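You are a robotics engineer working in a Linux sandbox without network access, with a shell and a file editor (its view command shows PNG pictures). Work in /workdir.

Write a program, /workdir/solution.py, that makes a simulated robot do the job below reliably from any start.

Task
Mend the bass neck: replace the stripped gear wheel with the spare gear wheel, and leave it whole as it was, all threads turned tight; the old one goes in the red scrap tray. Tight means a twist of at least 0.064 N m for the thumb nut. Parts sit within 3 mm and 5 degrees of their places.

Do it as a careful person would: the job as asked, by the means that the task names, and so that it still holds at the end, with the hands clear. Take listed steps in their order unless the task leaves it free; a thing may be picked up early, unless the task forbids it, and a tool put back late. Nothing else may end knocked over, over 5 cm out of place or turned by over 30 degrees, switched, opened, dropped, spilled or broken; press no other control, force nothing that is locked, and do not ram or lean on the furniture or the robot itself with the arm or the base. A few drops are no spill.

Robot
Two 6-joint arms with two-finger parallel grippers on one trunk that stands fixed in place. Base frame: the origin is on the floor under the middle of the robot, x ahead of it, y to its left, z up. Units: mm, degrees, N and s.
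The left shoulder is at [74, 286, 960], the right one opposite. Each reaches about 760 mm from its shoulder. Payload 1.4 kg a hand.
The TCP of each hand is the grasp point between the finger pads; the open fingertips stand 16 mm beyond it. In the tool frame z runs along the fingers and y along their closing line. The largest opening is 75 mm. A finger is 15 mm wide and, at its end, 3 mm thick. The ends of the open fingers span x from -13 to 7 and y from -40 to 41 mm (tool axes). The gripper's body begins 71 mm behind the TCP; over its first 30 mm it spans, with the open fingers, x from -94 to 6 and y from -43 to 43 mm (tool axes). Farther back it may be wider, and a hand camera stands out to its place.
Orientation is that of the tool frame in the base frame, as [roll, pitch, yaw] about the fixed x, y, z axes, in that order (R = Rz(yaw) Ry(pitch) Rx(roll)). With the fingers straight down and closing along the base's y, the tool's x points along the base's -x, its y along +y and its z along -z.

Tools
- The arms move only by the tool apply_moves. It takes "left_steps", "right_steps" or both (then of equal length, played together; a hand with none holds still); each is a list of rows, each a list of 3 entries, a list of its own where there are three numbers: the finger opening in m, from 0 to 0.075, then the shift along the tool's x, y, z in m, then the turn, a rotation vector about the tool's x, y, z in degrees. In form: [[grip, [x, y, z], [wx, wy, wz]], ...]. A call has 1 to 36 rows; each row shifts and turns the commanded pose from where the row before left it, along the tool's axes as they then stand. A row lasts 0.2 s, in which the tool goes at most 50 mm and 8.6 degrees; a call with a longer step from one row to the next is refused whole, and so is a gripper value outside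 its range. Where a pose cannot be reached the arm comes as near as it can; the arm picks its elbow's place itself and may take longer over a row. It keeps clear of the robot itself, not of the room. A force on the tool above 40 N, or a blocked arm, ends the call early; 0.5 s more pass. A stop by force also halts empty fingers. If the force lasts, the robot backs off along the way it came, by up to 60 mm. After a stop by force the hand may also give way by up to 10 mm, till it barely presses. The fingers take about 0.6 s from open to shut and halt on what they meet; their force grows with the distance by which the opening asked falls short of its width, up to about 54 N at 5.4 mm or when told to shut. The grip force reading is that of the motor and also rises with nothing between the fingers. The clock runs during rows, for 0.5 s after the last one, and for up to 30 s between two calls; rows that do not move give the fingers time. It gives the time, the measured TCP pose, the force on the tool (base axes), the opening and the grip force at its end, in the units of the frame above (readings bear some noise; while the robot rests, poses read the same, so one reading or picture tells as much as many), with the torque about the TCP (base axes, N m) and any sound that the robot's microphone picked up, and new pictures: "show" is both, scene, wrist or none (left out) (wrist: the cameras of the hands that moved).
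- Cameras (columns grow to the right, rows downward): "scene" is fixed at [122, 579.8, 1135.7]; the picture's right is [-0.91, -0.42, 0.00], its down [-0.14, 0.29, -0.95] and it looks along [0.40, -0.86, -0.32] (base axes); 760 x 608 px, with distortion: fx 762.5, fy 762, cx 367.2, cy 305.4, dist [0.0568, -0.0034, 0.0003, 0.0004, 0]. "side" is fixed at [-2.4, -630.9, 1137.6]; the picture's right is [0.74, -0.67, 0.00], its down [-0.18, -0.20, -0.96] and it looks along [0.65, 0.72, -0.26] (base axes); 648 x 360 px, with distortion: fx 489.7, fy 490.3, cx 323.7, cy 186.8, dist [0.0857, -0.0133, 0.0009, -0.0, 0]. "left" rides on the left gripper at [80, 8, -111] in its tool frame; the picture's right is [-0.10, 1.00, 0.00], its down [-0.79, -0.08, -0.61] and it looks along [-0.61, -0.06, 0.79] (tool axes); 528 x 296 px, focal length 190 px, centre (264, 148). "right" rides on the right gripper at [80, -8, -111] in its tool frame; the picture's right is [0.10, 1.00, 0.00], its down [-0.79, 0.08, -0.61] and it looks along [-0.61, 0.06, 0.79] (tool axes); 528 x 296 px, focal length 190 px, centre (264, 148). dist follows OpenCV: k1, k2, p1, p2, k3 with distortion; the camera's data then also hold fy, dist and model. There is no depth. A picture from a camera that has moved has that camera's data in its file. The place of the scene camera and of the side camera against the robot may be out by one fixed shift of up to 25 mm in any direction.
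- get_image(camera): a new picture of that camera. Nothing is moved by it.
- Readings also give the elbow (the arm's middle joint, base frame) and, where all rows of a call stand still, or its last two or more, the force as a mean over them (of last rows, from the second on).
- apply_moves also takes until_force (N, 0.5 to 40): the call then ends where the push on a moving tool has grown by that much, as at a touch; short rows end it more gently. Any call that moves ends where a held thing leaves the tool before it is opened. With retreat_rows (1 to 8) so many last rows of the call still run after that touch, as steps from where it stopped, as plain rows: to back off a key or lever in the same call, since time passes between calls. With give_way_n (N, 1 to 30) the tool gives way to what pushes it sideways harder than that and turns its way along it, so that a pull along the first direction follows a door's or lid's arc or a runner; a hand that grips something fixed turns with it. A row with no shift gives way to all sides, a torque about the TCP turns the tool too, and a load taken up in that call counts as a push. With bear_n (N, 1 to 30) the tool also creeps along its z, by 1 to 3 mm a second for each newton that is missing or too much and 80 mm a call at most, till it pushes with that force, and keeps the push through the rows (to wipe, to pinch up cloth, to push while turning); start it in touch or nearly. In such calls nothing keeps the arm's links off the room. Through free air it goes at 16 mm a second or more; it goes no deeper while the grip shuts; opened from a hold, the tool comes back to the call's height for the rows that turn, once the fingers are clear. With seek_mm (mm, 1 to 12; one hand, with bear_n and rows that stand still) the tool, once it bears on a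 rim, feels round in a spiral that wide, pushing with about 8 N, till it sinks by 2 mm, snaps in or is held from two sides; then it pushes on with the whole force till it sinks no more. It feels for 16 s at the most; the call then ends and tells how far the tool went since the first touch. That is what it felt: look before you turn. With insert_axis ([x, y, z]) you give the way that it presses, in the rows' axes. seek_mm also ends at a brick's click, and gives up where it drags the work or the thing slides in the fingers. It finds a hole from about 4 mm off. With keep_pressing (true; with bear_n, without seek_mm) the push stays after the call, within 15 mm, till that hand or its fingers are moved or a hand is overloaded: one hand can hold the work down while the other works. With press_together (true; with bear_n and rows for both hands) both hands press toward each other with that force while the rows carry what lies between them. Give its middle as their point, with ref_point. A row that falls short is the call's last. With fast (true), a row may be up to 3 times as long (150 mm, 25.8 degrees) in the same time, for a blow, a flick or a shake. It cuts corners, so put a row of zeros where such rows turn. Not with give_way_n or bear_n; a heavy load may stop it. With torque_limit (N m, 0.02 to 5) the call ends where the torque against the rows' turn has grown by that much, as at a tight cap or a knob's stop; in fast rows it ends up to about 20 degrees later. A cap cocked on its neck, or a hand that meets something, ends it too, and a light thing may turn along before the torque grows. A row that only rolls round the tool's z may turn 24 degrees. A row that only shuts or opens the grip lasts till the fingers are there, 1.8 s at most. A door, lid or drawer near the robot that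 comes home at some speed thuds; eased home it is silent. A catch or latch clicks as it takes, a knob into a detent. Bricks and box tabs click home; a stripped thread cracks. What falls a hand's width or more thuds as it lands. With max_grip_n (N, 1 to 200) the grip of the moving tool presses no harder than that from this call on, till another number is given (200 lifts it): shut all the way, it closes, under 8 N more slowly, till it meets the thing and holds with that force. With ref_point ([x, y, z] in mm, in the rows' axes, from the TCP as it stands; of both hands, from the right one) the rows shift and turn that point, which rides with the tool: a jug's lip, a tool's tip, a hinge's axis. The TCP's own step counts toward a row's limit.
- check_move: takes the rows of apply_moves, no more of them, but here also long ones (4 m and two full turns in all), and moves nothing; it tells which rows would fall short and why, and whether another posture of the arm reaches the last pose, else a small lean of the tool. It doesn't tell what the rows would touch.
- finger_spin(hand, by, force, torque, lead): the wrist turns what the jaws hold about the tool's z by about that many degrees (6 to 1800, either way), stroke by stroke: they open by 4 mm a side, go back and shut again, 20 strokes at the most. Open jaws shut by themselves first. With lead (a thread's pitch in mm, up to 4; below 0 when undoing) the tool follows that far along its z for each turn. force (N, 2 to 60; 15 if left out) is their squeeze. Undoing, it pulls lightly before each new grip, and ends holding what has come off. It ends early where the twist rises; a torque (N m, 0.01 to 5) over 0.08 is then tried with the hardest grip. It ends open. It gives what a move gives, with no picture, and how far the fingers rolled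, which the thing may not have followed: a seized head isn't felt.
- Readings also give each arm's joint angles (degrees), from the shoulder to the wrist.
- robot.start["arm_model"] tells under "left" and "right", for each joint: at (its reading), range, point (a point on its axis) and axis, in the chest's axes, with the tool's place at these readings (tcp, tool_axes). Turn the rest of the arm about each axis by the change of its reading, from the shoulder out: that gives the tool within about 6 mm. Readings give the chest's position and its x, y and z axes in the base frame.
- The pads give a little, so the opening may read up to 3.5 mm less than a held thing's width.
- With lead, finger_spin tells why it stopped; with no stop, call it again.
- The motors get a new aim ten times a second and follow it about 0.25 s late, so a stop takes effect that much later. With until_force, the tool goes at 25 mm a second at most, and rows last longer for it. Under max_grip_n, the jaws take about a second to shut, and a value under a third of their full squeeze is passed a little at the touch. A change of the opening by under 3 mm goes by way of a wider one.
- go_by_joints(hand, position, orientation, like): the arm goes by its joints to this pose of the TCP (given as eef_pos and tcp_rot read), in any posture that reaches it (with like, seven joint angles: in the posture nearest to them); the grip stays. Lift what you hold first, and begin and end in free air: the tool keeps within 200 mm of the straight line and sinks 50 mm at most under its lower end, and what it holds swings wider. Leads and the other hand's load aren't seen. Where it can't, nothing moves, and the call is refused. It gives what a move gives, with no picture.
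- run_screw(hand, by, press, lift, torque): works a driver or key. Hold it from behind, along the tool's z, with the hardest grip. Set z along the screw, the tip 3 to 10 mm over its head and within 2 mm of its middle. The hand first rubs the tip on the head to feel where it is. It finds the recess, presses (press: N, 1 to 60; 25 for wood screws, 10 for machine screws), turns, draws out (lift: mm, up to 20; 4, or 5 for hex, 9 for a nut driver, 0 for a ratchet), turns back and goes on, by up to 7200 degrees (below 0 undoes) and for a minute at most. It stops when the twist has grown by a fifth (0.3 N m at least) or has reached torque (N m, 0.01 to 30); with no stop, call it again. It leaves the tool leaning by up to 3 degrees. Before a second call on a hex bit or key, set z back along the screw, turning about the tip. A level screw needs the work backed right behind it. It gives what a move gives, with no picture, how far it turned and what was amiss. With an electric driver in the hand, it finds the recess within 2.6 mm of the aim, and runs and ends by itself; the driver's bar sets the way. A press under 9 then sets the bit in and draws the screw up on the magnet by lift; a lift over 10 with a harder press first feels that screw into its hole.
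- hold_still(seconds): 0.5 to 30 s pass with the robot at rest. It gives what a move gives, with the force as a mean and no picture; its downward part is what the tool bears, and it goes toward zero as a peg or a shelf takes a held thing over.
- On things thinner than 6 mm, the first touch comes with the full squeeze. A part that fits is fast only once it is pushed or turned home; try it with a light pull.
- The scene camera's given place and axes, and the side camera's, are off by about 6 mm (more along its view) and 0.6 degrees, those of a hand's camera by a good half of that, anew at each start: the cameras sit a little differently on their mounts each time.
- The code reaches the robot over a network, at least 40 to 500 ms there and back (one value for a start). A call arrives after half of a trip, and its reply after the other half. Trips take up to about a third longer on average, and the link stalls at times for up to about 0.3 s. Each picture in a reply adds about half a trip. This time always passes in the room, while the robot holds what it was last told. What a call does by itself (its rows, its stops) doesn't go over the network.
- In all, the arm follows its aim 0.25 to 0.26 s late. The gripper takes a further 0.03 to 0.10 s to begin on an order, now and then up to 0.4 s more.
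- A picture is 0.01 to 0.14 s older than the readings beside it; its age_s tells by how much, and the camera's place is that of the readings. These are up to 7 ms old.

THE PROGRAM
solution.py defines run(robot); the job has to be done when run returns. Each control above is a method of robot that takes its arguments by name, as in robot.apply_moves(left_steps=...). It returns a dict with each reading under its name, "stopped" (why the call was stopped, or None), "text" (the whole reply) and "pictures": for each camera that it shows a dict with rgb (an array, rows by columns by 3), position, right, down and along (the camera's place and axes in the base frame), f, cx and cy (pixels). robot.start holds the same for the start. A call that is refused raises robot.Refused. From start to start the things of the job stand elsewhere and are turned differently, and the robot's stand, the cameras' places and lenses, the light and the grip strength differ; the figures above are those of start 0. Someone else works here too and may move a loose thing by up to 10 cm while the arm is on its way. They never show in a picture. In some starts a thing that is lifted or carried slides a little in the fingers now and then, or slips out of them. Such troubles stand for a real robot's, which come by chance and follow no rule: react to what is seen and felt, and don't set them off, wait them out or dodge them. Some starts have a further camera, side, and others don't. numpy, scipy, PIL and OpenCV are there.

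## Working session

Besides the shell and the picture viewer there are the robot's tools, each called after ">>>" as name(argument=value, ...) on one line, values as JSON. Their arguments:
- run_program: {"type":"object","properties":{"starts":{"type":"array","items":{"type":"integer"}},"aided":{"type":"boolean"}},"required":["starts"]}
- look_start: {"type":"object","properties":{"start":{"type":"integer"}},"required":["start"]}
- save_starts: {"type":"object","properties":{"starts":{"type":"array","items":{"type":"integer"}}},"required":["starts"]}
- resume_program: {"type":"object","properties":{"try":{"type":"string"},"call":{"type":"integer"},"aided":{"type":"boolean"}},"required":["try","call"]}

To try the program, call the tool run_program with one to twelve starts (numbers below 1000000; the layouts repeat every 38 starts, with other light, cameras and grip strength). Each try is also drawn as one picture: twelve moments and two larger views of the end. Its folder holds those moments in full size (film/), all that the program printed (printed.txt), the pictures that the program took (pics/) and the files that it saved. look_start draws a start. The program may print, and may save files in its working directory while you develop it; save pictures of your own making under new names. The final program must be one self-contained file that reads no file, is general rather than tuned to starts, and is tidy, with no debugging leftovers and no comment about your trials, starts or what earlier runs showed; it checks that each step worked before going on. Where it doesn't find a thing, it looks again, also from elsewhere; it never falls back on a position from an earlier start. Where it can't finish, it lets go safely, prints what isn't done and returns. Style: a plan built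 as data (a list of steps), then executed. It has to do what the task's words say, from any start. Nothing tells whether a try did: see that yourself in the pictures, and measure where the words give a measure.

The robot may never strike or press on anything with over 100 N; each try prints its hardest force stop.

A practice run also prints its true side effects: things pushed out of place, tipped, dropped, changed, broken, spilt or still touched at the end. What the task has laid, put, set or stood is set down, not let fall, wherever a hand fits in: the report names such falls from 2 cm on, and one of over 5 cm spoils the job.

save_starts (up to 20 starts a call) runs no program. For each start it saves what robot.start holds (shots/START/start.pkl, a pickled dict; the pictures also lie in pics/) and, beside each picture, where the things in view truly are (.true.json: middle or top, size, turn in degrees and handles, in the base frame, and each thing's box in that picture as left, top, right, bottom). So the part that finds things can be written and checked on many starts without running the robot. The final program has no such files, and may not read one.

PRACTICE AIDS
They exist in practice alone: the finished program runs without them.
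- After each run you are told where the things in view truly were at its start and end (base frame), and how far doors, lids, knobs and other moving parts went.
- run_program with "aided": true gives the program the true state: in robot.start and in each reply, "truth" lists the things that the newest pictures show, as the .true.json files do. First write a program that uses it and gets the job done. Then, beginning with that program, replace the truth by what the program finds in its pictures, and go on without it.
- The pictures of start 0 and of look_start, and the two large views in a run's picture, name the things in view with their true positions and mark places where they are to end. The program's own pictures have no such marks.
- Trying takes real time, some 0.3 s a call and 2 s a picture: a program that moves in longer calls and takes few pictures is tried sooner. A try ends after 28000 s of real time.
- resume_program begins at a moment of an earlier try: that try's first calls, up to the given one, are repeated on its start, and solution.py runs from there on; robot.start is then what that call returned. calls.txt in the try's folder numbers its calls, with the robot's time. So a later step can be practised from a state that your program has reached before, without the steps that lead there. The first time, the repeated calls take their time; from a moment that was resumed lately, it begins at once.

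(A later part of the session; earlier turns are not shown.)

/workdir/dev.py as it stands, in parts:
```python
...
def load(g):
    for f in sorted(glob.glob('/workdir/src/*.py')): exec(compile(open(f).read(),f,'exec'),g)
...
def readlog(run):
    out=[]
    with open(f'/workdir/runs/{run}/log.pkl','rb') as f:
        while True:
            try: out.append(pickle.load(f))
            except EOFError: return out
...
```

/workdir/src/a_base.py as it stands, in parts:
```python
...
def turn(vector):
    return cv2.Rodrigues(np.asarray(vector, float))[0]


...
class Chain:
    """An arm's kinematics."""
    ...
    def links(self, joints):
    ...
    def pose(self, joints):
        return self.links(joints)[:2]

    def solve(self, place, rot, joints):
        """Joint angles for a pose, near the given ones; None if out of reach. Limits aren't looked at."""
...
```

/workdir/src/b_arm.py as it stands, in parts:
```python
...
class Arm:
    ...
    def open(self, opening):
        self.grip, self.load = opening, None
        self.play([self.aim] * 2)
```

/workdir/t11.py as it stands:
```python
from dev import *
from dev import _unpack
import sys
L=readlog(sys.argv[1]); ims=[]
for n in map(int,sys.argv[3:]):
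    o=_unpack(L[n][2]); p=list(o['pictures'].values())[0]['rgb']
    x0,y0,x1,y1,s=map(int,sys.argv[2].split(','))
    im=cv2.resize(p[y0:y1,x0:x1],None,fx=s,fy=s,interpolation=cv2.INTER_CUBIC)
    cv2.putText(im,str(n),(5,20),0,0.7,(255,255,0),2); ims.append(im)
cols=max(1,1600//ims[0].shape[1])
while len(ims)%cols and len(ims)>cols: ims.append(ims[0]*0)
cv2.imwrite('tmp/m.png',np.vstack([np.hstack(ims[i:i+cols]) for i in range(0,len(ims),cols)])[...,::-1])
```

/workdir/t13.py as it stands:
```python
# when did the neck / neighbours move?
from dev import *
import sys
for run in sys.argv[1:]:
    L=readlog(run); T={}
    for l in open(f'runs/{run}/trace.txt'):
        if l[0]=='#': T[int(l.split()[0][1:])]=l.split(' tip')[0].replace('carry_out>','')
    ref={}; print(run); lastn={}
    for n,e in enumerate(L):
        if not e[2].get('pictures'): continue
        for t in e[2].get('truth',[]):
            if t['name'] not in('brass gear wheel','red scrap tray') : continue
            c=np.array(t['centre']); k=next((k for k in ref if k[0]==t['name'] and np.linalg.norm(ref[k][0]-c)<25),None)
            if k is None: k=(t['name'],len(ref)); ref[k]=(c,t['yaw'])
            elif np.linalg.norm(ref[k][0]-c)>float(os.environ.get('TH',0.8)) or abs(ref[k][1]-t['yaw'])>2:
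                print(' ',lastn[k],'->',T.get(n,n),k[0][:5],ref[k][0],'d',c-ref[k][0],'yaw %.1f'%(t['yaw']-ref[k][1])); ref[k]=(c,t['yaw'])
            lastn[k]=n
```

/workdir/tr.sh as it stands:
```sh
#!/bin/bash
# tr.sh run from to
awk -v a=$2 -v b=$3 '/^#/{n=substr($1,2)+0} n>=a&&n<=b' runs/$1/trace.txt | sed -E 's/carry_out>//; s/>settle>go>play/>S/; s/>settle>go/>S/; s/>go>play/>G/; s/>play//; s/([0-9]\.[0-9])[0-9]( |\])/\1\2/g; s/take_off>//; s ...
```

```bash
cd /workdir; python3 -c "
from dev import *
L=readlog('019_start11')
seen=set()
for e in L[:20]:
  for t in e[2].get('truth',[]):
    if t['name'] not in seen and ('tray' in t['name'] or 'brass' in t['name']): seen.add(t['name']); print(t)
"; sed -i "s/t\['centre'\]/t.get('centre',t.get('top'))/" t13.py; python3 t13.py 019_start11 019_start19 019_start17 017_start1 | cut -c1-200
```

```text
{'name': 'brass gear wheel', 'centre': [458.0, -115.0, 805.0], 'size': [26.0, 26.0, 8.0], 'yaw': 135.0, 'tilt': 0, 'foot_top_z': [801.0, 809.0]}
{'name': 'red scrap tray', 'top': [687.0, 67.0, 744.0], 'size': [100.0, 70.0], 'yaw': -8.0}
019_start11
  42 -> #49 t189 r take_off>unscrew>grip_nut>reach>settle>go brass [458.00 -115.00 805.00] d [0.00 1.00 0.00] yaw 0.0
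  50 -> #57 t213 r take_off>unscrew>grip_nut>reach>settle>go brass [458.00 -114.00 805.00] d [0.00 -1.00 0.00] yaw 0.0
  106 -> #112 t383 r take_off>lay_aside>travel>settle>go brass [496.00 -76.00 805.00] d [0.00 -1.00 0.00] yaw 0.0
  106 -> #112 t383 r take_off>lay_aside>travel>settle>go brass [443.00 -23.00 805.00] d [-1.00 0.00 0.00] yaw 0.0
  226 -> #227 t752 r put_on>start_thread>set_on_stud>reach>settle>go brass [458.00 -115.00 805.00] d [-1.00 0.00 0.00] yaw 0.0
  226 -> #227 t752 r put_on>start_thread>set_on_stud>reach>settle>go brass [496.00 -77.00 805.00] d [-1.00 0.00 0.00] yaw 0.0
  226 -> #227 t752 r put_on>start_thread>set_on_stud>reach>settle>go brass [442.00 -23.00 805.00] d [-1.00 0.00 0.00] yaw 0.0
  228 -> #229 t759 r put_on>start_thread>set_on_stud>reach>settle>go brass [457.00 -115.00 805.00] d [0.00 -1.00 0.00] yaw 0.0
  228 -> #229 t759 r put_on>start_thread>set_on_stud>reach>settle>go brass [441.00 -23.00 805.00] d [0.00 -1.00 0.00] yaw 0.0
  230 -> #231 t766 r put_on>start_thread>set_on_stud>reach>settle>go brass [495.00 -77.00 805.00] d [-1.00 0.00 0.00] yaw 0.0
  230 -> #231 t766 r put_on>start_thread>set_on_stud>reach>settle>go brass [441.00 -24.00 805.00] d [-1.00 0.00 0.00] yaw 0.0
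  231 -> #238 t787 r tighten>grip_nut>reach>settle>go brass [457.00 -116.00 805.00] d [-3.00 -3.00 0.00] yaw 1.0
  231 -> #238 t787 r tighten>grip_nut>reach>settle>go brass [494.00 -77.00 805.00] d [-2.00 -3.00 0.00] yaw 0.0
  231 -> #238 t787 r tighten>grip_nut>reach>settle>go brass [440.00 -24.00 805.00] d [-3.00 -3.00 0.00] yaw 1.0
019_start19
  50 -> #57 t214 r take_off>unscrew>grip_nut>reach>settle>go brass [458.00 -114.00 805.00] d [0.00 -1.00 0.00] yaw 0.0
  71 -> #78 t278 r take_off>unscrew>grip_nut>reach>settle>go brass [458.00 -115.00 805.00] d [0.00 1.00 0.00] yaw 0.0
  103 -> #109 t375 r take_off>lay_aside>travel>settle>go brass [458.00 -114.00 805.00] d [0.00 -1.00 0.00] yaw 0.0
  158 -> #162 t558 l put_on>take>lay_aside>travel>settle>go brass [458.00 -115.00 805.00] d [-2.00 0.00 0.00] yaw 0.0
  158 -> #162 t558 l put_on>take>lay_aside>travel>settle>go brass [496.00 -76.00 805.00] d [-2.00 -1.00 0.00] yaw 0.0
  158 -> #162 t558 l put_on>take>lay_aside>travel>settle>go brass [443.00 -23.00 805.00] d [-4.00 0.00 0.00] yaw 28.0
  246 -> #253 t842 r tighten>grip_nut>reach>settle>go brass [456.00 -115.00 805.00] d [-1.00 -1.00 0.00] yaw 0.0
  246 -> #253 t842 r tighten>grip_nut>reach>settle>go brass [494.00 -77.00 805.00] d [-1.00 0.00 0.00] yaw 0.0
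  246 -> #253 t842 r tighten>grip_nut>reach>settle>go brass [439.00 -23.00 805.00] d [0.00 -1.00 0.00] yaw 0.0
019_start17
  49 -> #56 t216 r take_off>unscrew>grip_nut>reach>settle>go brass [458.00 -114.00 805.00] d [0.00 -1.00 0.00] yaw 0.0
  70 -> #77 t281 r take_off>unscrew>grip_nut>reach>settle>go brass [443.00 -23.00 805.00] d [-1.00 0.00 0.00] yaw 0.0
  85 -> #92 t328 r take_off>unscrew>grip_nut>reach>settle>go brass [442.00 -23.00 805.00] d [1.00 0.00 0.00] yaw 0.0
  95 -> #102 t361 r take_off>unscrew>grip_nut>reach>settle>go brass [443.00 -23.00 805.00] d [-1.00 0.00 0.00] yaw 0.0
  249 -> #250 t847 r put_on>start_thread>set_on_stud>reach>settle>go brass [496.00 -76.00 805.00] d [0.00 -1.00 0.00] yaw 0.0
017_start1
  19 -> #26 t118 r take_off>unscrew>grip_nut>reach>settle>go brass [458.00 -114.00 805.00] d [0.00 -1.00 0.00] yaw 0.0
  40 -> #47 t182 r take_off>unscrew>grip_nut>reach>settle>go brass [443.00 -23.00 805.00] d [-1.00 0.00 0.00] yaw 0.0
  68 -> #75 t266 r take_off>unscrew>grip_nut>reach>settle>go brass [496.00 -76.00 805.00] d [0.00 -1.00 0.00] yaw 0.0
  220 -> #221 t715 r put_on>start_thread>set_on_stud>reach>settle>go brass [458.00 -115.00 805.00] d [-1.00 0.00 0.00] yaw 0.0
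  220 -> #221 t715 r put_on>start_thread>set_on_stud>reach>settle>go brass [496.00 -77.00 805.00] d [-1.00 0.00 0.00] yaw 0.0
  220 -> #221 t715 r put_on>start_thread>set_on_stud>reach>settle>go brass [442.00 -23.00 805.00] d [-1.00 -1.00 0.00] yaw 0.0
  221 -> #222 t719 r put_on>start_thread>set_on_stud>reach>settle>go brass [457.00 -115.00 805.00] d [0.00 -1.00 0.00] yaw 0.0
  221 -> #222 t719 r put_on>start_thread>set_on_stud>reach>settle>go brass [495.00 -77.00 805.00] d [0.00 -1.00 0.00] yaw 0.0
  223 -> #230 t744 r tighten>grip_nut>reach>settle>go brass [457.00 -116.00 805.00] d [0.00 1.00 0.00] yaw 0.0
  223 -> #230 t744 r tighten>grip_nut>reach>settle>go brass [495.00 -78.00 805.00] d [0.00 1.00 0.00] yaw 0.0
  223 -> #230 t744 r tighten>grip_nut>reach>settle>go brass [441.00 -24.00 805.00] d [1.00 1.00 0.00] yaw 0.0
  266 -> #271 t908 r tighten>grip_nut>reach>settle>go brass [442.00 -23.00 805.00] d [-1.00 0.00 0.00] yaw 0.0
  278 -> #283 t956 r tighten>grip_nut>reach>settle>go brass [441.00 -23.00 805.00] d [1.00 0.00 0.00] yaw 0.0
  288 -> #292 t994 r tighten>nut_is_tight>grip_nut>reach>settle>go brass [442.00 -23.00 805.00] d [-1.00 0.00 0.00] yaw 0.0
```

```bash
cd /workdir; ./tr.sh 019_start11 222 240; echo; ./tr.sh 019_start19 153 212;  python3 t11.py 019_start19 0,0,528,296,1 155 156 157 158 162 163
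```

```text
#222 t734 r go tip [-74.8 81.8 -38.9] h76 l0 op 17.3 F [1.3 0.3 -1.1] Tz -0.0 
#223 t736 r start_thread>over_stud>travel>rise>go tip [-73.7 83.2 22.9] h76 l0 op 17.3 F [-0.1 -0.2 -1.4] Tz 0.0 
#224 t741 r start_thread>over_stud>travel>S tip [0.0 0.8 21.6] h126 l0 op 17.0 F [-0.1 -1.2 -0.8] Tz -0.0 
#225 t745 r start_thread>over_stud>reach>S tip [0.3 0.5 7.3] h126 l0 op 17.0 F [-0.9 -1.7 -0.6] Tz 0.0 
#226 t748 r start_thread>set_on_stud>reach>S tip [-1.3 2.1 3.1] h126 l0 op 17.0 F [1.2 0.6 -0.2] Tz 0.0 
#227 t752 r start_thread>set_on_stud>reach>S tip [-1.4 0.4 -1.7] h126 l0 op 17.0 F [-1.2 -0.2 -0.3] Tz 0.0 
#228 t755 r start_thread>set_on_stud>reach>S tip [-1.1 0.9 6.7] h126 l0 op 17.0 F [0.0 0.2 0.7] Tz -0.0 
#229 t759 r start_thread>set_on_stud>reach>S tip [-2.0 0.2 -1.6] h126 l0 op 17.0 F [-2.8 -0.8 -0.9] Tz 0.0 
#230 t762 r start_thread>set_on_stud>reach>S tip [-1.7 2.4 7.1] h126 l0 op 17.0 F [-0.9 -0.8 -0.2] Tz 0.0 
#231 t766 r start_thread>set_on_stud>reach>S tip [-1.3 0.6 -1.8] h126 l1 op 16.7 F [-2.0 -2.2 -1.0] Tz 0.0 
#232 t768 r start_thread>set_on_stud>go tip [-0.9 0.5 -2.4] h126 l0 op 16.7 F [0.9 1.2 2.8] Tz -0.0 
#233 t774 r start_thread>swing tip [0.4 -2.2 -3.6] h-54 l0 op 16.7 F [2.5 1.2 0.3] Tz 0.0 
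#234 t776 r start_thread>nut_is_loose>go tip [-2.7 -5.9 -1.7] h-54 l1 op 16.7 F [-8.0 -3.5 -7.2] Tz -0.0 
#235 t776 r start_thread>nut_is_loose>go tip [-2.9 -4.8 -3.4] h-54 l1 op 16.7 F [1.3 -0.8 -2.1] Tz -0.0 
#236 t778 r start_thread>open tip [-2.1 -4.3 -3.2] h-54 l1 op 33.7 F [1.2 0.9 -0.5] Tz -0.0 
== done: start the thumb nut
#237 t784 r tighten>swing tip [0.0 -0.4 -0.2] h126 l0 op 33.7 F [2.9 1.4 -0.2] Tz 0.0 
#238 t787 r tighten>grip_nut>reach>S tip [1.6 1.4 3.8] h126 l1 op 33.7 F [2.4 2.7 0.6] Tz 0.0 
#239 t791 r tighten>grip_nut>reach>S tip [-3.4 -2.5 -3.4] h126 l1 op 33.7 F [-0.3 -0.5 -0.1] Tz -0.0 
#240 t793 r tighten>grip_nut>close tip [-1.2 -0.6 -2.8] h126 l0 op 17.0 F [0.7 0.9 0.0] Tz 0.0 

#153 t517 l scrap>lower>rise>go tip [279.8 139.7 22.7] h-34 l50 op 40.9 F [10.8 -2.6 -0.4] Tz 0.0 
#155 t522 l scrap>in_tray>locate_tray>views_of>travel>S tip [189.6 171.7 47.7] h-19 l31 op 75.1 F [0.0 -0.5 0.4] Tz 0.0 
== done: lay the stripped gear wheel in the red tray
#156 t533 l take>pick>travel>S tip [230.2 16.7 26.5] h-35 l50 op 42.9 F [-0.5 0.6 0.2] Tz 0.0 
#157 t538 l take>pick>S tip [236.3 11.7 -53.3] h-35 l50 op 42.9 F [-11.4 6.5 1.8] Tz -0.0 
#158 t542 l take>pick>S tip [238.8 13.1 -70.5] h-35 l50 op 42.9 F [5.1 -3.3 -0.4] Tz 0.0 
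#159 t544 l take>pick>go tip [239.1 10.7 -73.8] h-35 l51 op 42.9 F [-2.5 1.9 2.4] Tz -0.0 
#160 t545 l take>pick>close tip [240.1 9.2 -73.4] h-35 l51 op 24.9 F [-0.2 0.2 1.9] Tz 0.0 
#161 t552 l take>lay_aside>travel>rise>go tip [234.5 12.2 5.2] h-35 l49 op 24.9 F [8.3 -4.3 -1.5] Tz 0.0 
#162 t558 l take>lay_aside>travel>S tip [-135.6 74.3 20.4] h-107 l35 op 24.9 F [-0.6 0.7 -0.6] Tz 0.0 
#163 t563 l take>lay_aside>lower>S tip [-134.6 67.2 -59.3] h-108 l35 op 24.9 F [-0.5 -0.2 -0.6] Tz 0.0 
#164 t565 l take>lay_aside>lower>go tip [-132.7 65.9 -77.5] h-107 l35 op 24.9 F [0.7 0.5 3.6] Tz -0.0 
#165 t566 l take>lay_aside>lower>open tip [-132.8 65.4 -77.5] h-107 l35 op 40.9 F [-0.2 0.1 0.1] Tz 0.0 
#166 t569 l take>lay_aside>lower>rise>go tip [-133.3 66.2 22.4] h-107 l35 op 40.9 F [0.0 0.2 -1.1] Tz -0.0 
#167 t574 l take>pick>travel>park>go tip [-165.3 352.7 152.9] h-0 l5 op 40.9 F [-2.0 0.8 -2.6] Tz -0.0 
#168 t580 r take>pick>travel>S tip [-132.7 76.9 19.5] h81 l0 op 42.6 F [-0.2 -0.4 -1.3] Tz 0.0 
#169 t584 r take>pick>S tip [-128.2 78.3 -56.1] h81 l0 op 42.6 F [0.4 -0.2 0.3] Tz 0.0 
#170 t588 r take>pick>S tip [-130.1 80.3 -75.0] h82 l0 op 42.6 F [0.1 1.4 1.7] Tz 0.0 
#171 t590 r take>pick>go tip [-129.4 80.3 -82.3] h82 l0 op 42.6 F [0.2 0.7 3.0] Tz -0.0 
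#172 t591 r take>pick>close tip [-129.6 80.4 -82.3] h82 l0 op 24.9 F [0.7 0.5 2.4] Tz 0.0 
#173 t593 r go tip [-130.5 77.1 -42.4] h82 l0 op 24.9 F [0.0 0.5 -1.6] Tz -0.0 
#174 t595 r slide_on>over_stud>travel>rise>go tip [-132.0 75.4 18.9] h82 l1 op 24.9 F [-3.4 -4.6 -1.8] Tz 0.0 
#175 t603 r slide_on>over_stud>travel>S tip [-0.1 -0.3 20.2] h-43 l0 op 24.9 F [-0.2 0.3 -0.1] Tz 0.0 
#176 t606 r slide_on>over_stud>reach>S tip [-1.5 -1.2 6.8] h-44 l0 op 24.9 F [-1.2 -0.7 -0.1] Tz 0.0 
#177 t610 r slide_on>set_on_stud>reach>S tip [2.8 -2.9 2.7] h-43 l0 op 24.9 F [0.2 -0.7 -0.7] Tz -0.0 
#178 t612 r slide_on>set_on_stud>go tip [2.3 -2.1 -6.1] h-43 l0 op 24.9 F [0.2 -0.8 1.3] Tz -0.0 
#179 t614 r slide_on>go tip [2.0 -1.8 -21.8] h-43 l0 op 24.9 F [1.2 0.4 0.0] Tz 0.0 
#180 t615 r slide_on>open tip [2.6 -1.4 -22.2] h-43 l0 op 38.9 F [-0.5 -1.1 0.2] Tz -0.0 
#181 t617 r over_stud>travel>rise>go tip [3.0 -1.9 19.2] h-44 l0 op 38.9 F [5.4 2.8 -0.5] Tz 0.0 
#182 t624 r over_stud>travel>S tip [0.7 1.2 20.4] h46 l0 op 40.0 F [-1.5 0.0 -0.9] Tz -0.0 
#183 t627 r over_stud>reach>S tip [-0.4 -0.3 7.9] h46 l0 op 40.0 F [-2.7 -2.1 -1.2] Tz -0.0 
== done: put on the spare gear wheel
#184 t628 r take>pick>travel>rise>go tip [-2.0 -2.1 15.1] h46 l1 op 40.0 F [0.2 0.2 -1.5] Tz 0.0 
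#185 t634 r take>pick>travel>S tip [-102.7 24.5 20.1] h103 l0 op 33.9 F [0.8 1.3 0.8] Tz -0.0 
#186 t638 r take>pick>S tip [-102.4 26.8 -56.9] h103 l0 op 33.9 F [1.9 2.4 -2.0] Tz 0.0 
#187 t642 r take>pick>S tip [-100.6 29.1 -75.6] h103 l0 op 33.9 F [0.8 0.2 -1.3] Tz 0.0 
#188 t644 r take>pick>go tip [-100.5 29.8 -82.8] h103 l1 op 33.9 F [0.3 1.0 2.5] Tz -0.0 
#189 t645 r take>pick>close tip [-101.9 28.4 -82.9] h103 l0 op 14.8 F [-0.1 0.3 3.0] Tz -0.0 
#190 t647 r go tip [-102.3 25.8 -41.6] h103 l0 op 14.8 F [-1.3 -2.6 0.3] Tz -0.0 
#191 t649 r slide_on>over_stud>travel>rise>go tip [-103.5 24.7 17.4] h103 l1 op 14.8 F [-0.2 0.2 -0.7] Tz 0.0 
#192 t655 r slide_on>over_stud>travel>S tip [-0.8 -0.3 19.4] h47 l0 op 14.8 F [-0.1 -2.2 -0.1] Tz -0.0 
#193 t658 r slide_on>over_stud>reach>S tip [-0.2 0.1 6.9] h46 l0 op 14.8 F [0.4 0.4 -0.6] Tz -0.0 
#194 t662 r slide_on>set_on_stud>reach>S tip [1.7 2.0 4.5] h47 l0 op 14.8 F [1.3 0.2 0.4] Tz 0.0 
#195 t665 r slide_on>set_on_stud>reach>S tip [3.1 1.2 2.6] h46 l0 op 14.8 F [0.6 0.4 0.2] Tz 0.0 
#196 t669 r slide_on>set_on_stud>reach>S tip [1.4 1.9 0.9] h47 l0 op 14.8 F [-0.8 0.1 0.2] Tz 0.0 
#197 t672 r slide_on>set_on_stud>reach>S tip [2.5 2.2 2.6] h46 l0 op 14.8 F [1.3 0.5 -0.5] Tz 0.0 
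#198 t675 r slide_on>set_on_stud>go tip [2.8 3.0 -1.8] h46 l0 op 14.8 F [-0.3 -1.0 3.2] Tz -0.0 
#199 t678 r slide_on>go tip [3.3 2.2 -2.2] h47 l1 op 14.8 F [-1.7 -0.7 1.6] Tz -0.0 
#200 t680 r slide_on>go tip [1.6 0.7 11.1] h47 l0 op 14.8 F [-0.9 -1.8 -1.5] Tz 0.0 
#201 t684 r slide_on>set_on_stud>reach>S tip [2.0 1.3 3.8] h47 l0 op 14.8 F [-1.7 -1.3 -0.4] Tz 0.0 
#202 t686 r slide_on>set_on_stud>go tip [3.5 3.3 -1.9] h47 l0 op 14.8 F [2.4 1.1 3.8] Tz 0.0 
#203 t690 r slide_on>go tip [3.7 3.3 -1.9] h47 l1 op 14.8 F [-0.3 0.4 3.2] Tz 0.0 
#204 t692 r slide_on>go tip [1.0 0.3 7.3] h47 l0 op 14.8 F [0.3 0.4 -1.1] Tz -0.0 
#205 t695 r slide_on>set_on_stud>reach>S tip [0.6 1.7 1.8] h46 l0 op 14.8 F [0.0 -0.9 0.5] Tz -0.0 
#206 t699 r slide_on>set_on_stud>reach>S tip [2.2 1.5 1.4] h47 l0 op 14.8 F [-0.3 -1.1 -0.4] Tz 0.0 
#207 t701 r slide_on>set_on_stud>go tip [3.8 3.0 -1.8] h46 l0 op 14.8 F [0.5 0.5 2.0] Tz 0.0 
#208 t704 r slide_on>go tip [4.1 3.2 -1.9] h46 l1 op 14.8 F [0.1 -0.9 1.8] Tz 0.0 
#209 t706 r slide_on>go tip [2.2 1.2 10.8] h47 l0 op 14.8 F [-1.6 0.9 -0.8] Tz -0.0 
== trying to put on the washer: the washer doesn't go onto the stud
#210 t708 r recover>rise>go tip [2.0 0.7 22.8] h46 l0 op 14.8 F [-1.2 -1.8 -0.8] Tz -0.0 
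#211 t716 r recover>lay_aside>travel>S tip [-80.3 -11.8 19.9] h126 l0 op 14.8 F [0.0 1.2 -0.5] Tz -0.0 
#212 t720 r recover>lay_aside>travel>S tip [-95.7 1.2 20.9] h110 l0 op 14.8 F [-0.7 0.2 1.5] Tz -0.0 Traceback (most recent call last):
  File "/workdir/t11.py", line 6, in <module>
    o=_unpack(L[n][2]); p=list(o['pictures'].values())[0]['rgb']
                          ~~~~~~~~~~~~~~~~~~~~~~~~~~~~^^^
IndexError: list index out of range
```

View /workdir/runs/019_start19/film.png

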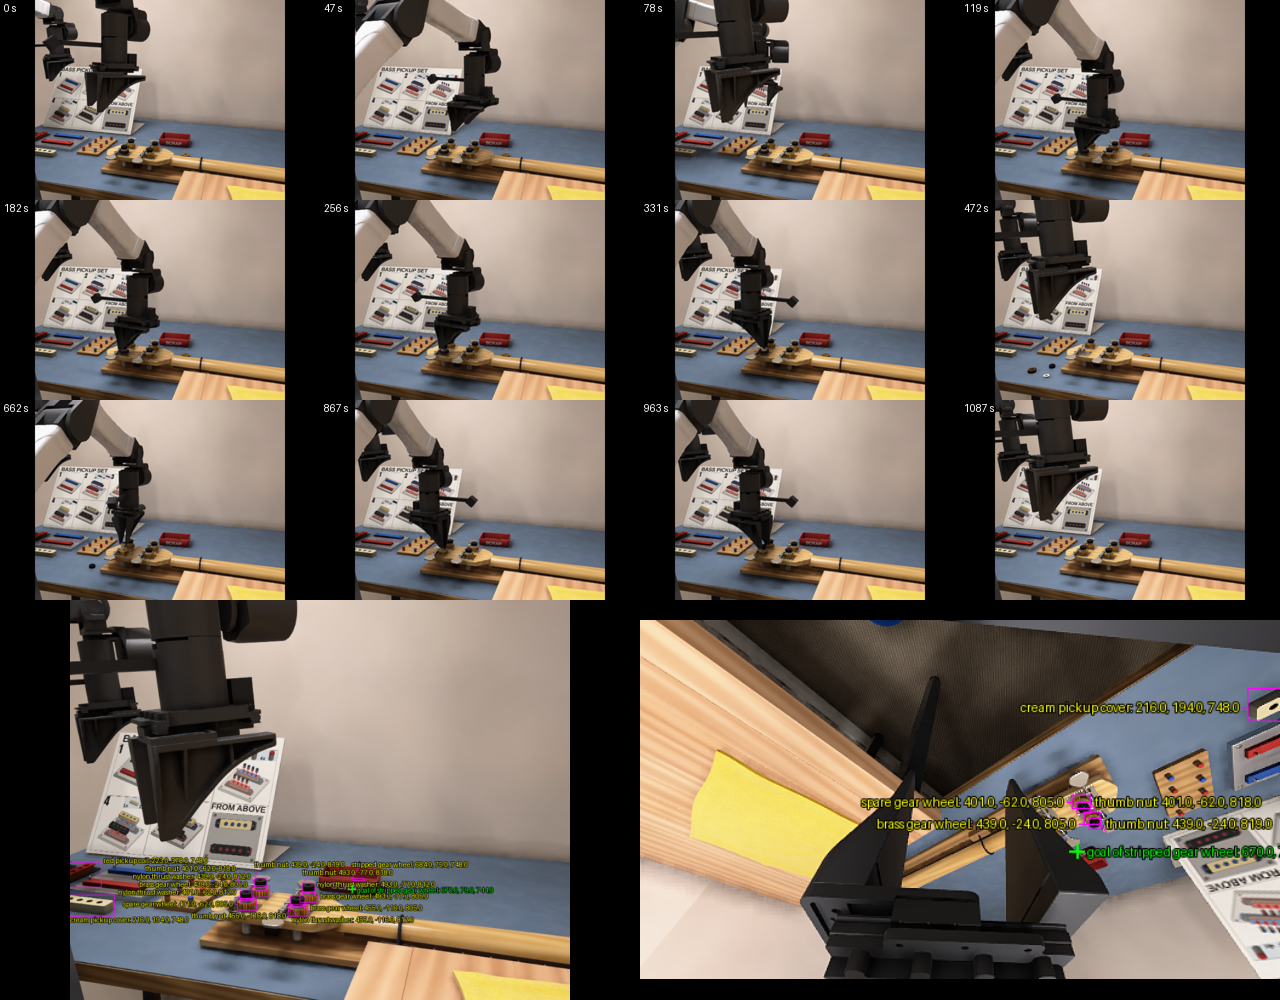

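```bash
cd /workdir; cat > t14.py <<'EOF'
# joint-space command vs reading, right arm
from dev import *
import sys; G={}; load(G); globals().update({k:v for k,v in G.items() if k[0]!='_'})
def series(run,side='right'):
    L=readlog(run); st=L[0][2]; ch=Chain(st,side)
    def q_of(o):
        rough=np.radians(np.array(o[side+'_joint angles'])[Chain.JOINTS])
        rot=Rotation.from_euler('xyz',o[side+'_tcp_rot'],degrees=True).as_matrix()
        return ch.solve(np.array(o[side+'_eef_pos']),rot,rough)
    q=q_of(st); p,R=ch.pose(q); qc=q.copy(); out=[]
    T={}
    for l in open(f'runs/{run}/trace.txt'):
        if l[0]=='#': T[int(l.split()[0][1:])]=l.split()[3]
    for n,(name,kw,o) in enumerate(L):
        if name!='apply_moves' or side+'_steps' not in kw: continue
        path=[]
        for g,s,w in kw[side+'_steps']:
            p=p+R@np.array(s)*1000; R=R@turn(np.radians(w)); qq=ch.solve(p,R,qc); qc=qc if qq is None else qq; path.append(qc)
        if o['stopped']: break
        q=q_of(o); tcp,_,A,P=ch.links(q); F=np.array(o[side+'_contact_force']); M=np.array(o[side+'_torque'])
        tau=np.array([A[j]@(M+np.cross(tcp-P[j],F)/1000) for j in range(6)])
        out.append(dict(n=n,path=np.array(path),q=q,tau=tau,tag=T.get(n,''),tcp=tcp,J=np.cross(A,tcp-P).T))
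    return out
if __name__=='__main__':
    S=series(sys.argv[1])
    for a,s in zip(S,S[1:]):
        if int(sys.argv[2])<=s['n']<=int(sys.argv[3]):
            print(s['n'],s['tag'][-26:].ljust(26),'dcmd',np.degrees(s['path'][-1]-a['path'][-1]),'dq',np.degrees(s['q']-a['q']),'lag',np.degrees(s['path'][-1]-s['q']),'tau',s['tau'][:4])
EOF
python3 t14.py 019_start19 184 210; python3 t14.py 019_start11 223 240
```

```text
184 n>take>pick>travel>rise>go dcmd [0.00 -0.71 -1.90 2.61 0.00 0.00] dq [-0.03 -0.10 -1.30 2.13 -0.09 0.06] lag [-0.14 -1.00 0.24 -0.03 0.24 0.14] tau [0.04 0.52 0.19 -0.17]
185 take>pick>travel>settle>go dcmd [17.94 -16.12 27.02 -10.90 -0.03 -38.95] dq [17.69 -17.07 26.91 -10.73 -0.01 -39.18] lag [0.12 -0.05 0.35 -0.19 0.22 0.36] tau [0.04 -0.32 -0.58 -0.25]
186 put_on>take>pick>settle>go dcmd [-0.04 8.55 5.73 -14.38 0.02 -0.21] dq [0.22 8.55 5.78 -14.19 0.01 0.02] lag [-0.15 -0.05 0.30 -0.38 0.24 0.14] tau [0.07 0.21 -0.75 -0.71]
187 put_on>take>pick>settle>go dcmd [0.13 2.74 0.44 -3.30 -0.01 0.18] dq [-0.02 2.69 0.40 -3.37 -0.02 -0.02] lag [0.00 -0.01 0.35 -0.31 0.24 0.33] tau [-0.16 0.29 -0.05 -0.21]
188 put_on>take>pick>go        dcmd [0.03 1.63 0.61 -2.07 -0.01 0.08] dq [0.04 0.73 0.66 -1.82 -0.02 0.05] lag [-0.01 0.88 0.29 -0.57 0.25 0.36] tau [0.14 -0.95 -0.73 -0.09]
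189 put_on>take>pick>close     dcmd [0.00 0.00 0.00 0.00 0.00 0.00] dq [-0.00 0.06 -0.03 0.40 -0.12 0.09] lag [-0.01 0.82 0.33 -0.97 0.36 0.27] tau [0.08 -0.99 -0.52 0.09]
190 put_on>go                  dcmd [0.03 -6.59 -2.34 8.77 -0.12 0.09] dq [-0.16 -5.34 -1.97 7.74 0.02 -0.07] lag [0.19 -0.43 -0.04 0.07 0.23 0.43] tau [-0.27 0.39 1.06 0.73]
191 n>over_stud>travel>rise>go dcmd [-0.13 -5.86 -5.72 12.00 0.02 -0.04] dq [0.07 -5.74 -5.67 11.84 0.02 0.05] lag [-0.00 -0.54 -0.09 0.23 0.22 0.34] tau [0.16 0.26 0.16 -0.00]
192 over_stud>travel>settle>go dcmd [-17.80 15.82 -25.72 9.57 0.04 38.76] dq [-17.73 15.50 -26.23 10.03 -0.04 38.75] lag [-0.07 -0.23 0.42 -0.23 0.30 0.34] tau [-0.75 0.19 0.43 0.34]
193 >over_stud>reach>settle>go dcmd [-0.09 0.84 1.44 -2.16 0.20 0.14] dq [0.00 0.97 1.40 -2.20 0.24 0.30] lag [-0.16 -0.36 0.46 -0.19 0.25 0.18] tau [0.01 0.15 -0.06 -0.18]
194 et_on_stud>reach>settle>go dcmd [-0.04 0.78 -0.35 -0.54 -0.01 -0.14] dq [0.06 0.52 -0.39 -0.35 0.06 -0.14] lag [-0.26 -0.11 0.51 -0.38 0.18 0.19] tau [-0.25 -0.29 -0.43 -0.26]
195 et_on_stud>reach>settle>go dcmd [-0.03 0.26 0.00 -0.18 -0.09 -0.04] dq [-0.16 0.26 -0.04 -0.22 -0.00 -0.06] lag [-0.13 -0.11 0.55 -0.34 0.09 0.20] tau [0.01 -0.16 -0.25 -0.16]
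196 et_on_stud>reach>settle>go dcmd [0.13 -0.02 0.08 -0.01 -0.08 0.04] dq [0.13 0.18 0.12 -0.06 -0.27 -0.07] lag [-0.13 -0.31 0.51 -0.29 0.28 0.31] tau [0.24 -0.00 0.14 0.15]
197 et_on_stud>reach>settle>go dcmd [-0.06 -0.19 -0.02 0.03 0.11 0.14] dq [-0.09 -0.21 -0.05 -0.06 0.07 0.31] lag [-0.09 -0.29 0.53 -0.19 0.33 0.15] tau [-0.14 0.05 -0.29 -0.33]
198 on>slide_on>set_on_stud>go dcmd [0.02 0.74 1.39 -2.04 0.09 -0.25] dq [0.08 0.21 0.60 -1.03 0.06 -0.12] lag [-0.15 0.24 1.32 -1.21 0.35 0.02] tau [-0.31 -1.17 -0.41 0.32]
199 put_on>slide_on>go         dcmd [0.01 -0.00 -0.01 0.03 -0.03 0.01] dq [0.03 -0.29 0.57 -0.52 0.25 -0.27] lag [-0.17 0.53 0.74 -0.66 0.08 0.30] tau [0.16 -0.43 0.20 0.48]
200 put_on>slide_on>go         dcmd [0.02 -1.30 -2.83 4.13 -0.03 0.03] dq [0.01 -0.27 -2.47 3.64 0.04 0.00] lag [-0.16 -0.50 0.39 -0.17 -0.00 0.33] tau [-0.39 0.81 0.86 0.40]
201 et_on_stud>reach>settle>go dcmd [-0.00 0.58 1.42 -2.00 -0.01 -0.01] dq [-0.08 0.27 1.15 -1.69 -0.24 0.03] lag [-0.09 -0.20 0.66 -0.48 0.23 0.30] tau [0.01 0.38 0.70 0.48]
202 on>slide_on>set_on_stud>go dcmd [-0.07 0.81 1.55 -2.39 0.01 0.18] dq [-0.02 0.45 0.48 -1.33 -0.06 -0.02] lag [-0.14 0.16 1.72 -1.54 0.31 0.50] tau [-0.18 -1.81 -1.55 -0.46]
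203 put_on>slide_on>go         dcmd [0.01 0.01 -0.02 -0.01 -0.03 -0.00] dq [-0.01 -0.42 0.68 -0.67 0.05 0.19] lag [-0.11 0.59 1.03 -0.88 0.23 0.30] tau [0.21 -1.30 -0.70 0.08]
204 put_on>slide_on>go         dcmd [0.02 -1.32 -2.79 4.11 -0.02 0.00] dq [-0.04 -0.25 -1.52 2.87 0.07 -0.05] lag [-0.06 -0.48 -0.25 0.35 0.14 0.36] tau [0.05 0.37 0.07 -0.17]
205 et_on_stud>reach>settle>go dcmd [0.00 0.59 1.40 -1.99 -0.02 -0.01] dq [0.08 0.14 0.97 -1.38 -0.24 0.18] lag [-0.13 -0.03 0.18 -0.26 0.36 0.17] tau [-0.32 -0.14 0.05 0.14]
206 et_on_stud>reach>settle>go dcmd [0.03 0.15 -0.43 0.24 0.10 -0.13] dq [-0.02 0.36 -0.54 0.26 0.10 -0.32] lag [-0.09 -0.24 0.28 -0.27 0.36 0.35] tau [-0.30 0.25 0.34 0.19]
207 on>slide_on>set_on_stud>go dcmd [0.06 0.53 1.46 -2.11 0.02 0.12] dq [0.06 0.03 0.60 -1.25 0.11 0.16] lag [-0.09 0.26 1.14 -1.13 0.27 0.30] tau [0.08 -0.90 -0.65 -0.12]
208 put_on>slide_on>go         dcmd [-0.01 0.00 -0.00 -0.03 -0.01 0.02] dq [0.07 -0.06 0.12 -0.19 0.19 0.07] lag [-0.17 0.32 1.02 -0.97 0.07 0.25] tau [-0.31 -0.64 -0.22 0.19]
209 put_on>slide_on>go         dcmd [0.01 -1.31 -2.80 4.11 -0.01 0.02] dq [-0.07 -0.21 -2.42 3.65 -0.05 -0.08] lag [-0.09 -0.78 0.63 -0.50 0.11 0.36] tau [0.69 0.42 0.41 0.17]
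210 recover>rise>go            dcmd [0.01 -0.02 -1.99 2.42 0.25 0.01] dq [-0.04 -0.67 -1.60 2.27 0.00 0.06] lag [-0.04 -0.13 0.24 -0.35 0.36 0.31] tau [-0.34 0.51 0.73 0.45]
223 d>over_stud>travel>rise>go dcmd [0.13 -3.37 -7.76 11.57 -0.02 0.02] dq [-0.03 -3.89 -7.80 11.73 -0.09 -0.03] lag [-0.04 -0.62 0.22 0.23 -0.31 0.57] tau [0.00 0.51 0.30 -0.06]
224 over_stud>travel>settle>go dcmd [-12.01 -8.50 14.77 -6.34 -0.00 -62.29] dq [-11.96 -8.61 14.67 -6.14 0.07 -62.20] lag [-0.09 -0.51 0.32 0.03 -0.38 0.48] tau [-0.40 0.42 0.49 0.23]
225 >over_stud>reach>settle>go dcmd [-0.17 0.78 2.11 -3.03 0.12 0.01] dq [-0.07 0.74 2.35 -3.48 0.24 0.23] lag [-0.19 -0.47 0.09 0.48 -0.50 0.26] tau [-0.34 0.44 0.74 0.44]
226 et_on_stud>reach>settle>go dcmd [0.37 0.54 0.19 -0.49 -0.07 0.11] dq [0.37 0.42 0.23 -0.47 -0.22 -0.12] lag [-0.19 -0.35 0.04 0.46 -0.35 0.49] tau [-0.09 -0.07 -0.38 -0.31]
227 et_on_stud>reach>settle>go dcmd [-0.15 0.08 -0.01 0.02 0.16 0.21] dq [-0.28 0.61 0.16 -0.28 -0.03 0.11] lag [-0.06 -0.88 -0.12 0.76 -0.16 0.60] tau [0.26 0.21 0.38 0.22]
228 et_on_stud>reach>settle>go dcmd [0.16 -0.54 -0.13 0.42 0.21 0.03] dq [0.26 -1.14 -0.07 0.63 0.46 0.36] lag [-0.16 -0.29 -0.18 0.55 -0.41 0.27] tau [0.06 -0.27 -0.20 -0.02]
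229 et_on_stud>reach>settle>go dcmd [-0.10 0.61 -0.00 -0.26 -0.33 -0.36] dq [-0.24 0.89 0.47 -0.78 -0.57 -0.64] lag [-0.02 -0.57 -0.65 1.06 -0.18 0.55] tau [0.42 0.63 1.05 0.59]
230 et_on_stud>reach>settle>go dcmd [0.19 -0.36 -0.45 0.72 0.29 0.22] dq [0.43 -0.64 -1.06 1.41 0.44 0.52] lag [-0.26 -0.29 -0.04 0.37 -0.33 0.25] tau [0.01 0.22 0.45 0.30]
231 et_on_stud>reach>settle>go dcmd [-0.22 0.27 0.66 -0.75 -0.10 -0.28] dq [-0.22 1.05 0.49 -0.93 0.04 -0.24] lag [-0.26 -1.08 0.13 0.55 -0.48 0.21] tau [-0.23 0.49 0.97 0.46]
232 tart_thread>set_on_stud>go dcmd [0.00 0.16 1.37 -1.98 -0.15 -0.03] dq [-0.02 -0.21 0.44 -0.53 0.02 -0.01] lag [-0.24 -0.71 1.06 -0.90 -0.65 0.20] tau [0.17 -1.25 -1.13 -0.33]
233 put_on>start_thread>swing  dcmd [-12.80 0.92 -1.81 0.92 -0.10 167.22] dq [-12.70 0.83 -1.16 0.03 0.01 166.79] lag [-0.33 -0.62 0.41 -0.01 -0.76 0.63] tau [-0.14 -0.22 -0.75 -0.43]
234 art_thread>nut_is_loose>go dcmd [0.18 -1.60 -2.40 4.00 -0.02 0.25] dq [-0.12 0.16 -0.72 1.93 0.32 0.25] lag [-0.03 -2.38 -1.27 2.06 -1.10 0.62] tau [0.69 3.58 4.27 1.79]
235 art_thread>nut_is_loose>go dcmd [0.02 1.09 1.81 -2.93 -0.04 0.02] dq [0.21 0.13 0.18 -0.42 0.08 -0.09] lag [-0.22 -1.42 0.37 -0.45 -1.21 0.74] tau [-0.64 0.29 -0.20 -0.63]
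236 put_on>start_thread>open   dcmd [0.00 0.00 0.00 0.00 0.00 0.00] dq [-0.06 -0.02 -0.01 -0.15 -0.13 0.15] lag [-0.16 -1.40 0.37 -0.29 -1.09 0.59] tau [-0.01 0.06 -0.33 -0.31]
237 tighten>swing              dcmd [12.31 -1.04 1.52 -0.60 0.06 -167.69] dq [12.31 -1.60 1.96 -1.55 -0.67 -167.33] lag [-0.16 -0.83 -0.06 0.65 -0.36 0.23] tau [-0.23 -0.29 -0.99 -0.75]
238 n>grip_nut>reach>settle>go dcmd [0.00 0.04 0.06 -0.10 -0.01 0.00] dq [0.12 -0.31 -0.45 0.27 0.12 -0.17] lag [-0.28 -0.48 0.44 0.29 -0.50 0.40] tau [0.36 -0.60 -1.28 -0.81]
239 n>grip_nut>reach>settle>go dcmd [-0.01 0.24 0.73 0.50 0.09 -0.18] dq [-0.03 0.19 1.18 0.24 -0.00 0.02] lag [-0.26 -0.44 -0.01 0.55 -0.40 0.20] tau [-0.12 0.11 0.21 0.14]
240 tighten>grip_nut>close     dcmd [0.00 0.00 0.00 0.00 0.00 0.00] dq [-0.02 -0.00 0.01 -0.20 0.01 -0.21] lag [-0.24 -0.43 -0.02 0.75 -0.41 0.41] tau [0.15 -0.15 -0.39 -0.28]
```

```bash
cd /workdir; ./tr.sh 019_start17 140 200 150; python3 t11.py 019_start33 0,0,528,296,1 2 3 5 6 8 9
```

```text
#140 t481 r lay_aside>lower>go tip [-110.7 104.3 -78.1] h111 l0 op 24.4 F [-0.5 0.5 3.4] Tz -0.0 
#141 t482 r lay_aside>lower>open tip [-110.4 104.1 -79.2] h111 l0 op 41.5 F [-0.1 0.8 2.2] Tz -0.0 
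#142 t485 r lay_aside>lower>rise>go tip [-110.4 102.4 19.0] h111 l0 op 41.5 F [-0.2 -0.1 -1.2] Tz 0.0 
== done: take off the stripped gear wheel
#144 t493 r scrap>take>pick>travel>S tip [-111.9 105.3 20.4] h91 l0 op 43.5 F [-1.5 -2.5 0.1] Tz 0.0 
#145 t498 r scrap>take>pick>S tip [-111.1 105.6 -55.8] h91 l0 op 43.5 F [0.2 -0.4 0.9] Tz -0.0 
#146 t502 r scrap>take>pick>S tip [-112.1 106.7 -77.6] h92 l0 op 43.5 F [1.4 -0.4 0.7] Tz 0.0 
#147 t503 r scrap>take>pick>go tip [-112.0 108.0 -79.3] h92 l0 op 43.5 F [1.6 1.3 3.8] Tz 0.0 
#148 t505 r scrap>take>pick>close tip [-111.8 108.2 -79.3] h91 l0 op 25.2 F [-1.2 -1.2 2.5] Tz 0.0 
#150 t509 r scrap>locate_tray>views_of>travel>rise>go tip [-111.3 106.0 17.1] h91 l0 op 25.2 F [0.7 0.8 -2.2] Tz 0.0 
#151 t514 r scrap>locate_tray>views_of>travel>S tip [132.6 127.9 50.2] h38 l30 op 25.2 F [-2.9 -2.0 -1.0] Tz 0.0 
== trying to lay the stripped gear wheel in the red tray: the red tray is out of reach
#152 t526 r recover>lay_aside>travel>S tip [-104.1 124.0 17.7] h102 l0 op 25.2 F [-0.7 -1.4 -0.4] Tz 0.0 
#153 t530 r recover>lay_aside>lower>S tip [-103.5 123.9 -66.9] h102 l0 op 25.2 F [-0.1 -0.4 -0.8] Tz 0.0 
#154 t532 r recover>lay_aside>lower>go tip [-103.2 127.2 -78.6] h102 l1 op 25.2 F [1.1 2.1 4.1] Tz 0.0 
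#155 t534 r recover>lay_aside>lower>open tip [-100.4 127.9 -78.3] h102 l1 op 40.9 F [-0.3 -0.6 2.4] Tz 0.0 
#156 t536 r recover>lay_aside>lower>rise>go tip [-100.9 127.2 20.1] h102 l1 op 41.2 F [-0.5 -1.6 -1.6] Tz 0.0 
#158 t542 r scrap>in_tray>locate_tray>views_of>travel>park>go tip [-163.7 -224.8 164.1] h-0 l5 op 41.2 F [-0.5 -0.2 -1.8] Tz -0.0 
#159 t548 l scrap>in_tray>locate_tray>views_of>travel>S tip [161.2 203.7 46.4] h-17 l15 op 75.1 F [-7.8 1.8 -1.6] Tz -0.0 
#160 t559 l scrap>take>pick>travel>S tip [-103.1 123.9 21.5] h-99 l10 op 42.9 F [3.3 -3.0 -0.2] Tz -0.0 
#161 t564 l scrap>take>pick>S tip [-102.1 118.5 -56.0] h-99 l10 op 42.9 F [-0.8 0.8 0.2] Tz 0.0 
#162 t568 l scrap>take>pick>S tip [-101.7 115.9 -75.3] h-99 l10 op 42.9 F [-1.0 -0.3 -0.1] Tz -0.0 
#163 t569 l scrap>take>pick>go tip [-100.9 113.8 -81.5] h-99 l10 op 42.9 F [-0.1 0.5 4.0] Tz -0.0 
#164 t571 l scrap>take>pick>close tip [-102.5 114.3 -81.7] h-99 l10 op 25.2 F [-0.1 0.3 4.4] Tz 0.0 
#166 t574 l scrap>locate_tray>views_of>travel>rise>go tip [-103.5 115.2 19.2] h-99 l10 op 24.9 F [1.5 0.3 -1.4] Tz -0.0 
#167 t580 l scrap>locate_tray>views_of>travel>S tip [156.6 198.6 48.2] h-17 l15 op 24.9 F [0.8 0.0 0.4] Tz -0.0 
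#168 t587 l scrap>travel>S tip [213.6 184.4 21.9] h18 l35 op 24.9 F [5.7 -2.8 0.6] Tz -0.0 
#169 t592 l scrap>lower>S tip [211.9 184.7 -57.6] h18 l35 op 24.9 F [-0.2 -0.7 -0.3] Tz 0.0 
#170 t593 l scrap>lower>go tip [213.1 183.6 -66.3] h18 l35 op 24.9 F [-1.2 -0.4 -0.1] Tz -0.0 
#171 t595 l scrap>lower>open tip [214.0 183.1 -67.2] h18 l35 op 40.9 F [0.2 -0.5 0.5] Tz 0.0 
#172 t597 l scrap>lower>rise>go tip [213.7 183.3 23.5] h18 l35 op 40.9 F [-1.5 1.0 -1.0] Tz -0.0 
#174 t603 l scrap>in_tray>locate_tray>views_of>travel>S tip [158.7 199.5 50.8] h-17 l16 op 75.1 F [8.7 -3.5 2.1] Tz 0.0 
== done: lay the stripped gear wheel in the red tray
#175 t611 l take>pick>travel>S tip [159.9 47.5 21.9] h-56 l35 op 42.9 F [-1.7 0.5 0.0] Tz 0.0 
#176 t616 l take>pick>S tip [161.2 45.7 -52.4] h-56 l35 op 42.9 F [0.5 -0.5 0.1] Tz -0.0 
#177 t620 l take>pick>S tip [163.4 47.5 -71.5] h-56 l35 op 42.9 F [5.2 -1.8 -1.4] Tz 0.0 
#178 t622 l take>pick>go tip [161.8 45.8 -77.4] h-56 l35 op 42.9 F [1.8 -0.3 2.8] Tz -0.0 
#179 t623 l take>pick>close tip [160.8 45.1 -77.6] h-56 l35 op 24.6 F [-1.9 1.5 1.9] Tz 0.0 
#180 t629 l take>lay_aside>travel>rise>go tip [156.8 46.1 16.6] h-56 l35 op 24.6 F [0.0 0.3 -0.9] Tz 0.0 
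#181 t635 l take>lay_aside>travel>S tip [-105.7 121.1 22.4] h-59 l35 op 24.6 F [0.8 0.4 0.6] Tz 0.0 
#182 t640 l take>lay_aside>lower>S tip [-100.5 119.3 -62.2] h-59 l35 op 24.6 F [0.7 -1.0 1.0] Tz -0.0 
#183 t642 l take>lay_aside>lower>go tip [-100.1 117.9 -80.3] h-59 l36 op 24.6 F [-0.2 0.2 1.0] Tz -0.0 
#184 t643 l take>lay_aside>lower>open tip [-100.1 118.0 -80.2] h-59 l36 op 40.6 F [-0.4 1.1 1.5] Tz 0.0 
#185 t646 l take>lay_aside>lower>rise>go tip [-101.6 117.9 23.6] h-59 l35 op 40.6 F [0.0 0.1 -0.5] Tz -0.0 
#186 t649 l take>pick>travel>park>go tip [-164.8 352.4 164.0] h0 l5 op 40.6 F [-0.5 -0.7 -1.0] Tz 0.0 
#187 t656 r take>pick>travel>S tip [-103.2 125.8 21.9] h82 l0 op 43.2 F [1.1 0.6 1.2] Tz -0.0 
#188 t661 r take>pick>S tip [-101.6 127.6 -55.7] h82 l0 op 43.2 F [0.2 -0.2 0.5] Tz 0.0 
#189 t665 r take>pick>S tip [-101.7 130.2 -76.7] h82 l0 op 43.2 F [3.9 4.6 -0.2] Tz -0.0 
#190 t666 r take>pick>go tip [-102.4 131.3 -78.5] h82 l0 op 43.2 F [-0.8 -0.2 4.2] Tz -0.0 
#191 t668 r take>pick>close tip [-102.6 132.0 -78.8] h82 l0 op 25.2 F [0.4 -0.7 2.8] Tz 0.0 
#192 t670 r go tip [-104.3 129.3 -41.0] h82 l0 op 25.2 F [0.5 0.8 -1.1] Tz 0.0 
== trying to put on the spare gear wheel: the spare gear wheel sits badly in the fingers
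#193 t672 r recover>rise>go tip [-105.8 127.1 15.0] h82 l1 op 25.2 F [-3.6 -5.4 -1.7] Tz 0.0 
#194 t675 r recover>lay_aside>travel>rise>go tip [-106.0 127.0 19.6] h82 l1 op 25.2 F [-0.3 -0.3 -1.0] Tz 0.0 
#195 t679 r recover>lay_aside>travel>S tip [-113.4 104.8 18.8] h91 l0 op 25.2 F [0.7 -0.4 0.6] Tz 0.0 
#196 t684 r recover>lay_aside>lower>S tip [-111.3 109.2 -65.9] h92 l0 op 25.2 F [0.9 2.8 -0.2] Tz 0.0 
#197 t686 r recover>lay_aside>lower>go tip [-111.0 110.7 -79.3] h92 l0 op 25.2 F [0.2 1.0 3.4] Tz 0.0 
#198 t687 r recover>lay_aside>lower>open tip [-107.3 111.4 -78.6] h91 l1 op 41.2 F [0.9 0.4 2.3] Tz -0.0 
#199 t690 r recover>lay_aside>lower>rise>go tip [-108.4 109.1 19.1] h91 l1 op 41.2 F [0.9 -0.1 -0.9] Tz 0.0 
#200 t694 r take>pick>travel>S tip [-112.4 104.3 20.4] h111 l0 op 43.2 F [-0.1 0.1 -0.1] Tz 0.0 Traceback (most recent call last):
  File "/workdir/t11.py", line 6, in <module>
    o=_unpack(L[n][2]); p=list(o['pictures'].values())[0]['rgb']
                          ~~~~~~~~~~~~~~~~~~~~~~~~~~~~^^^
IndexError: list index out of range
```

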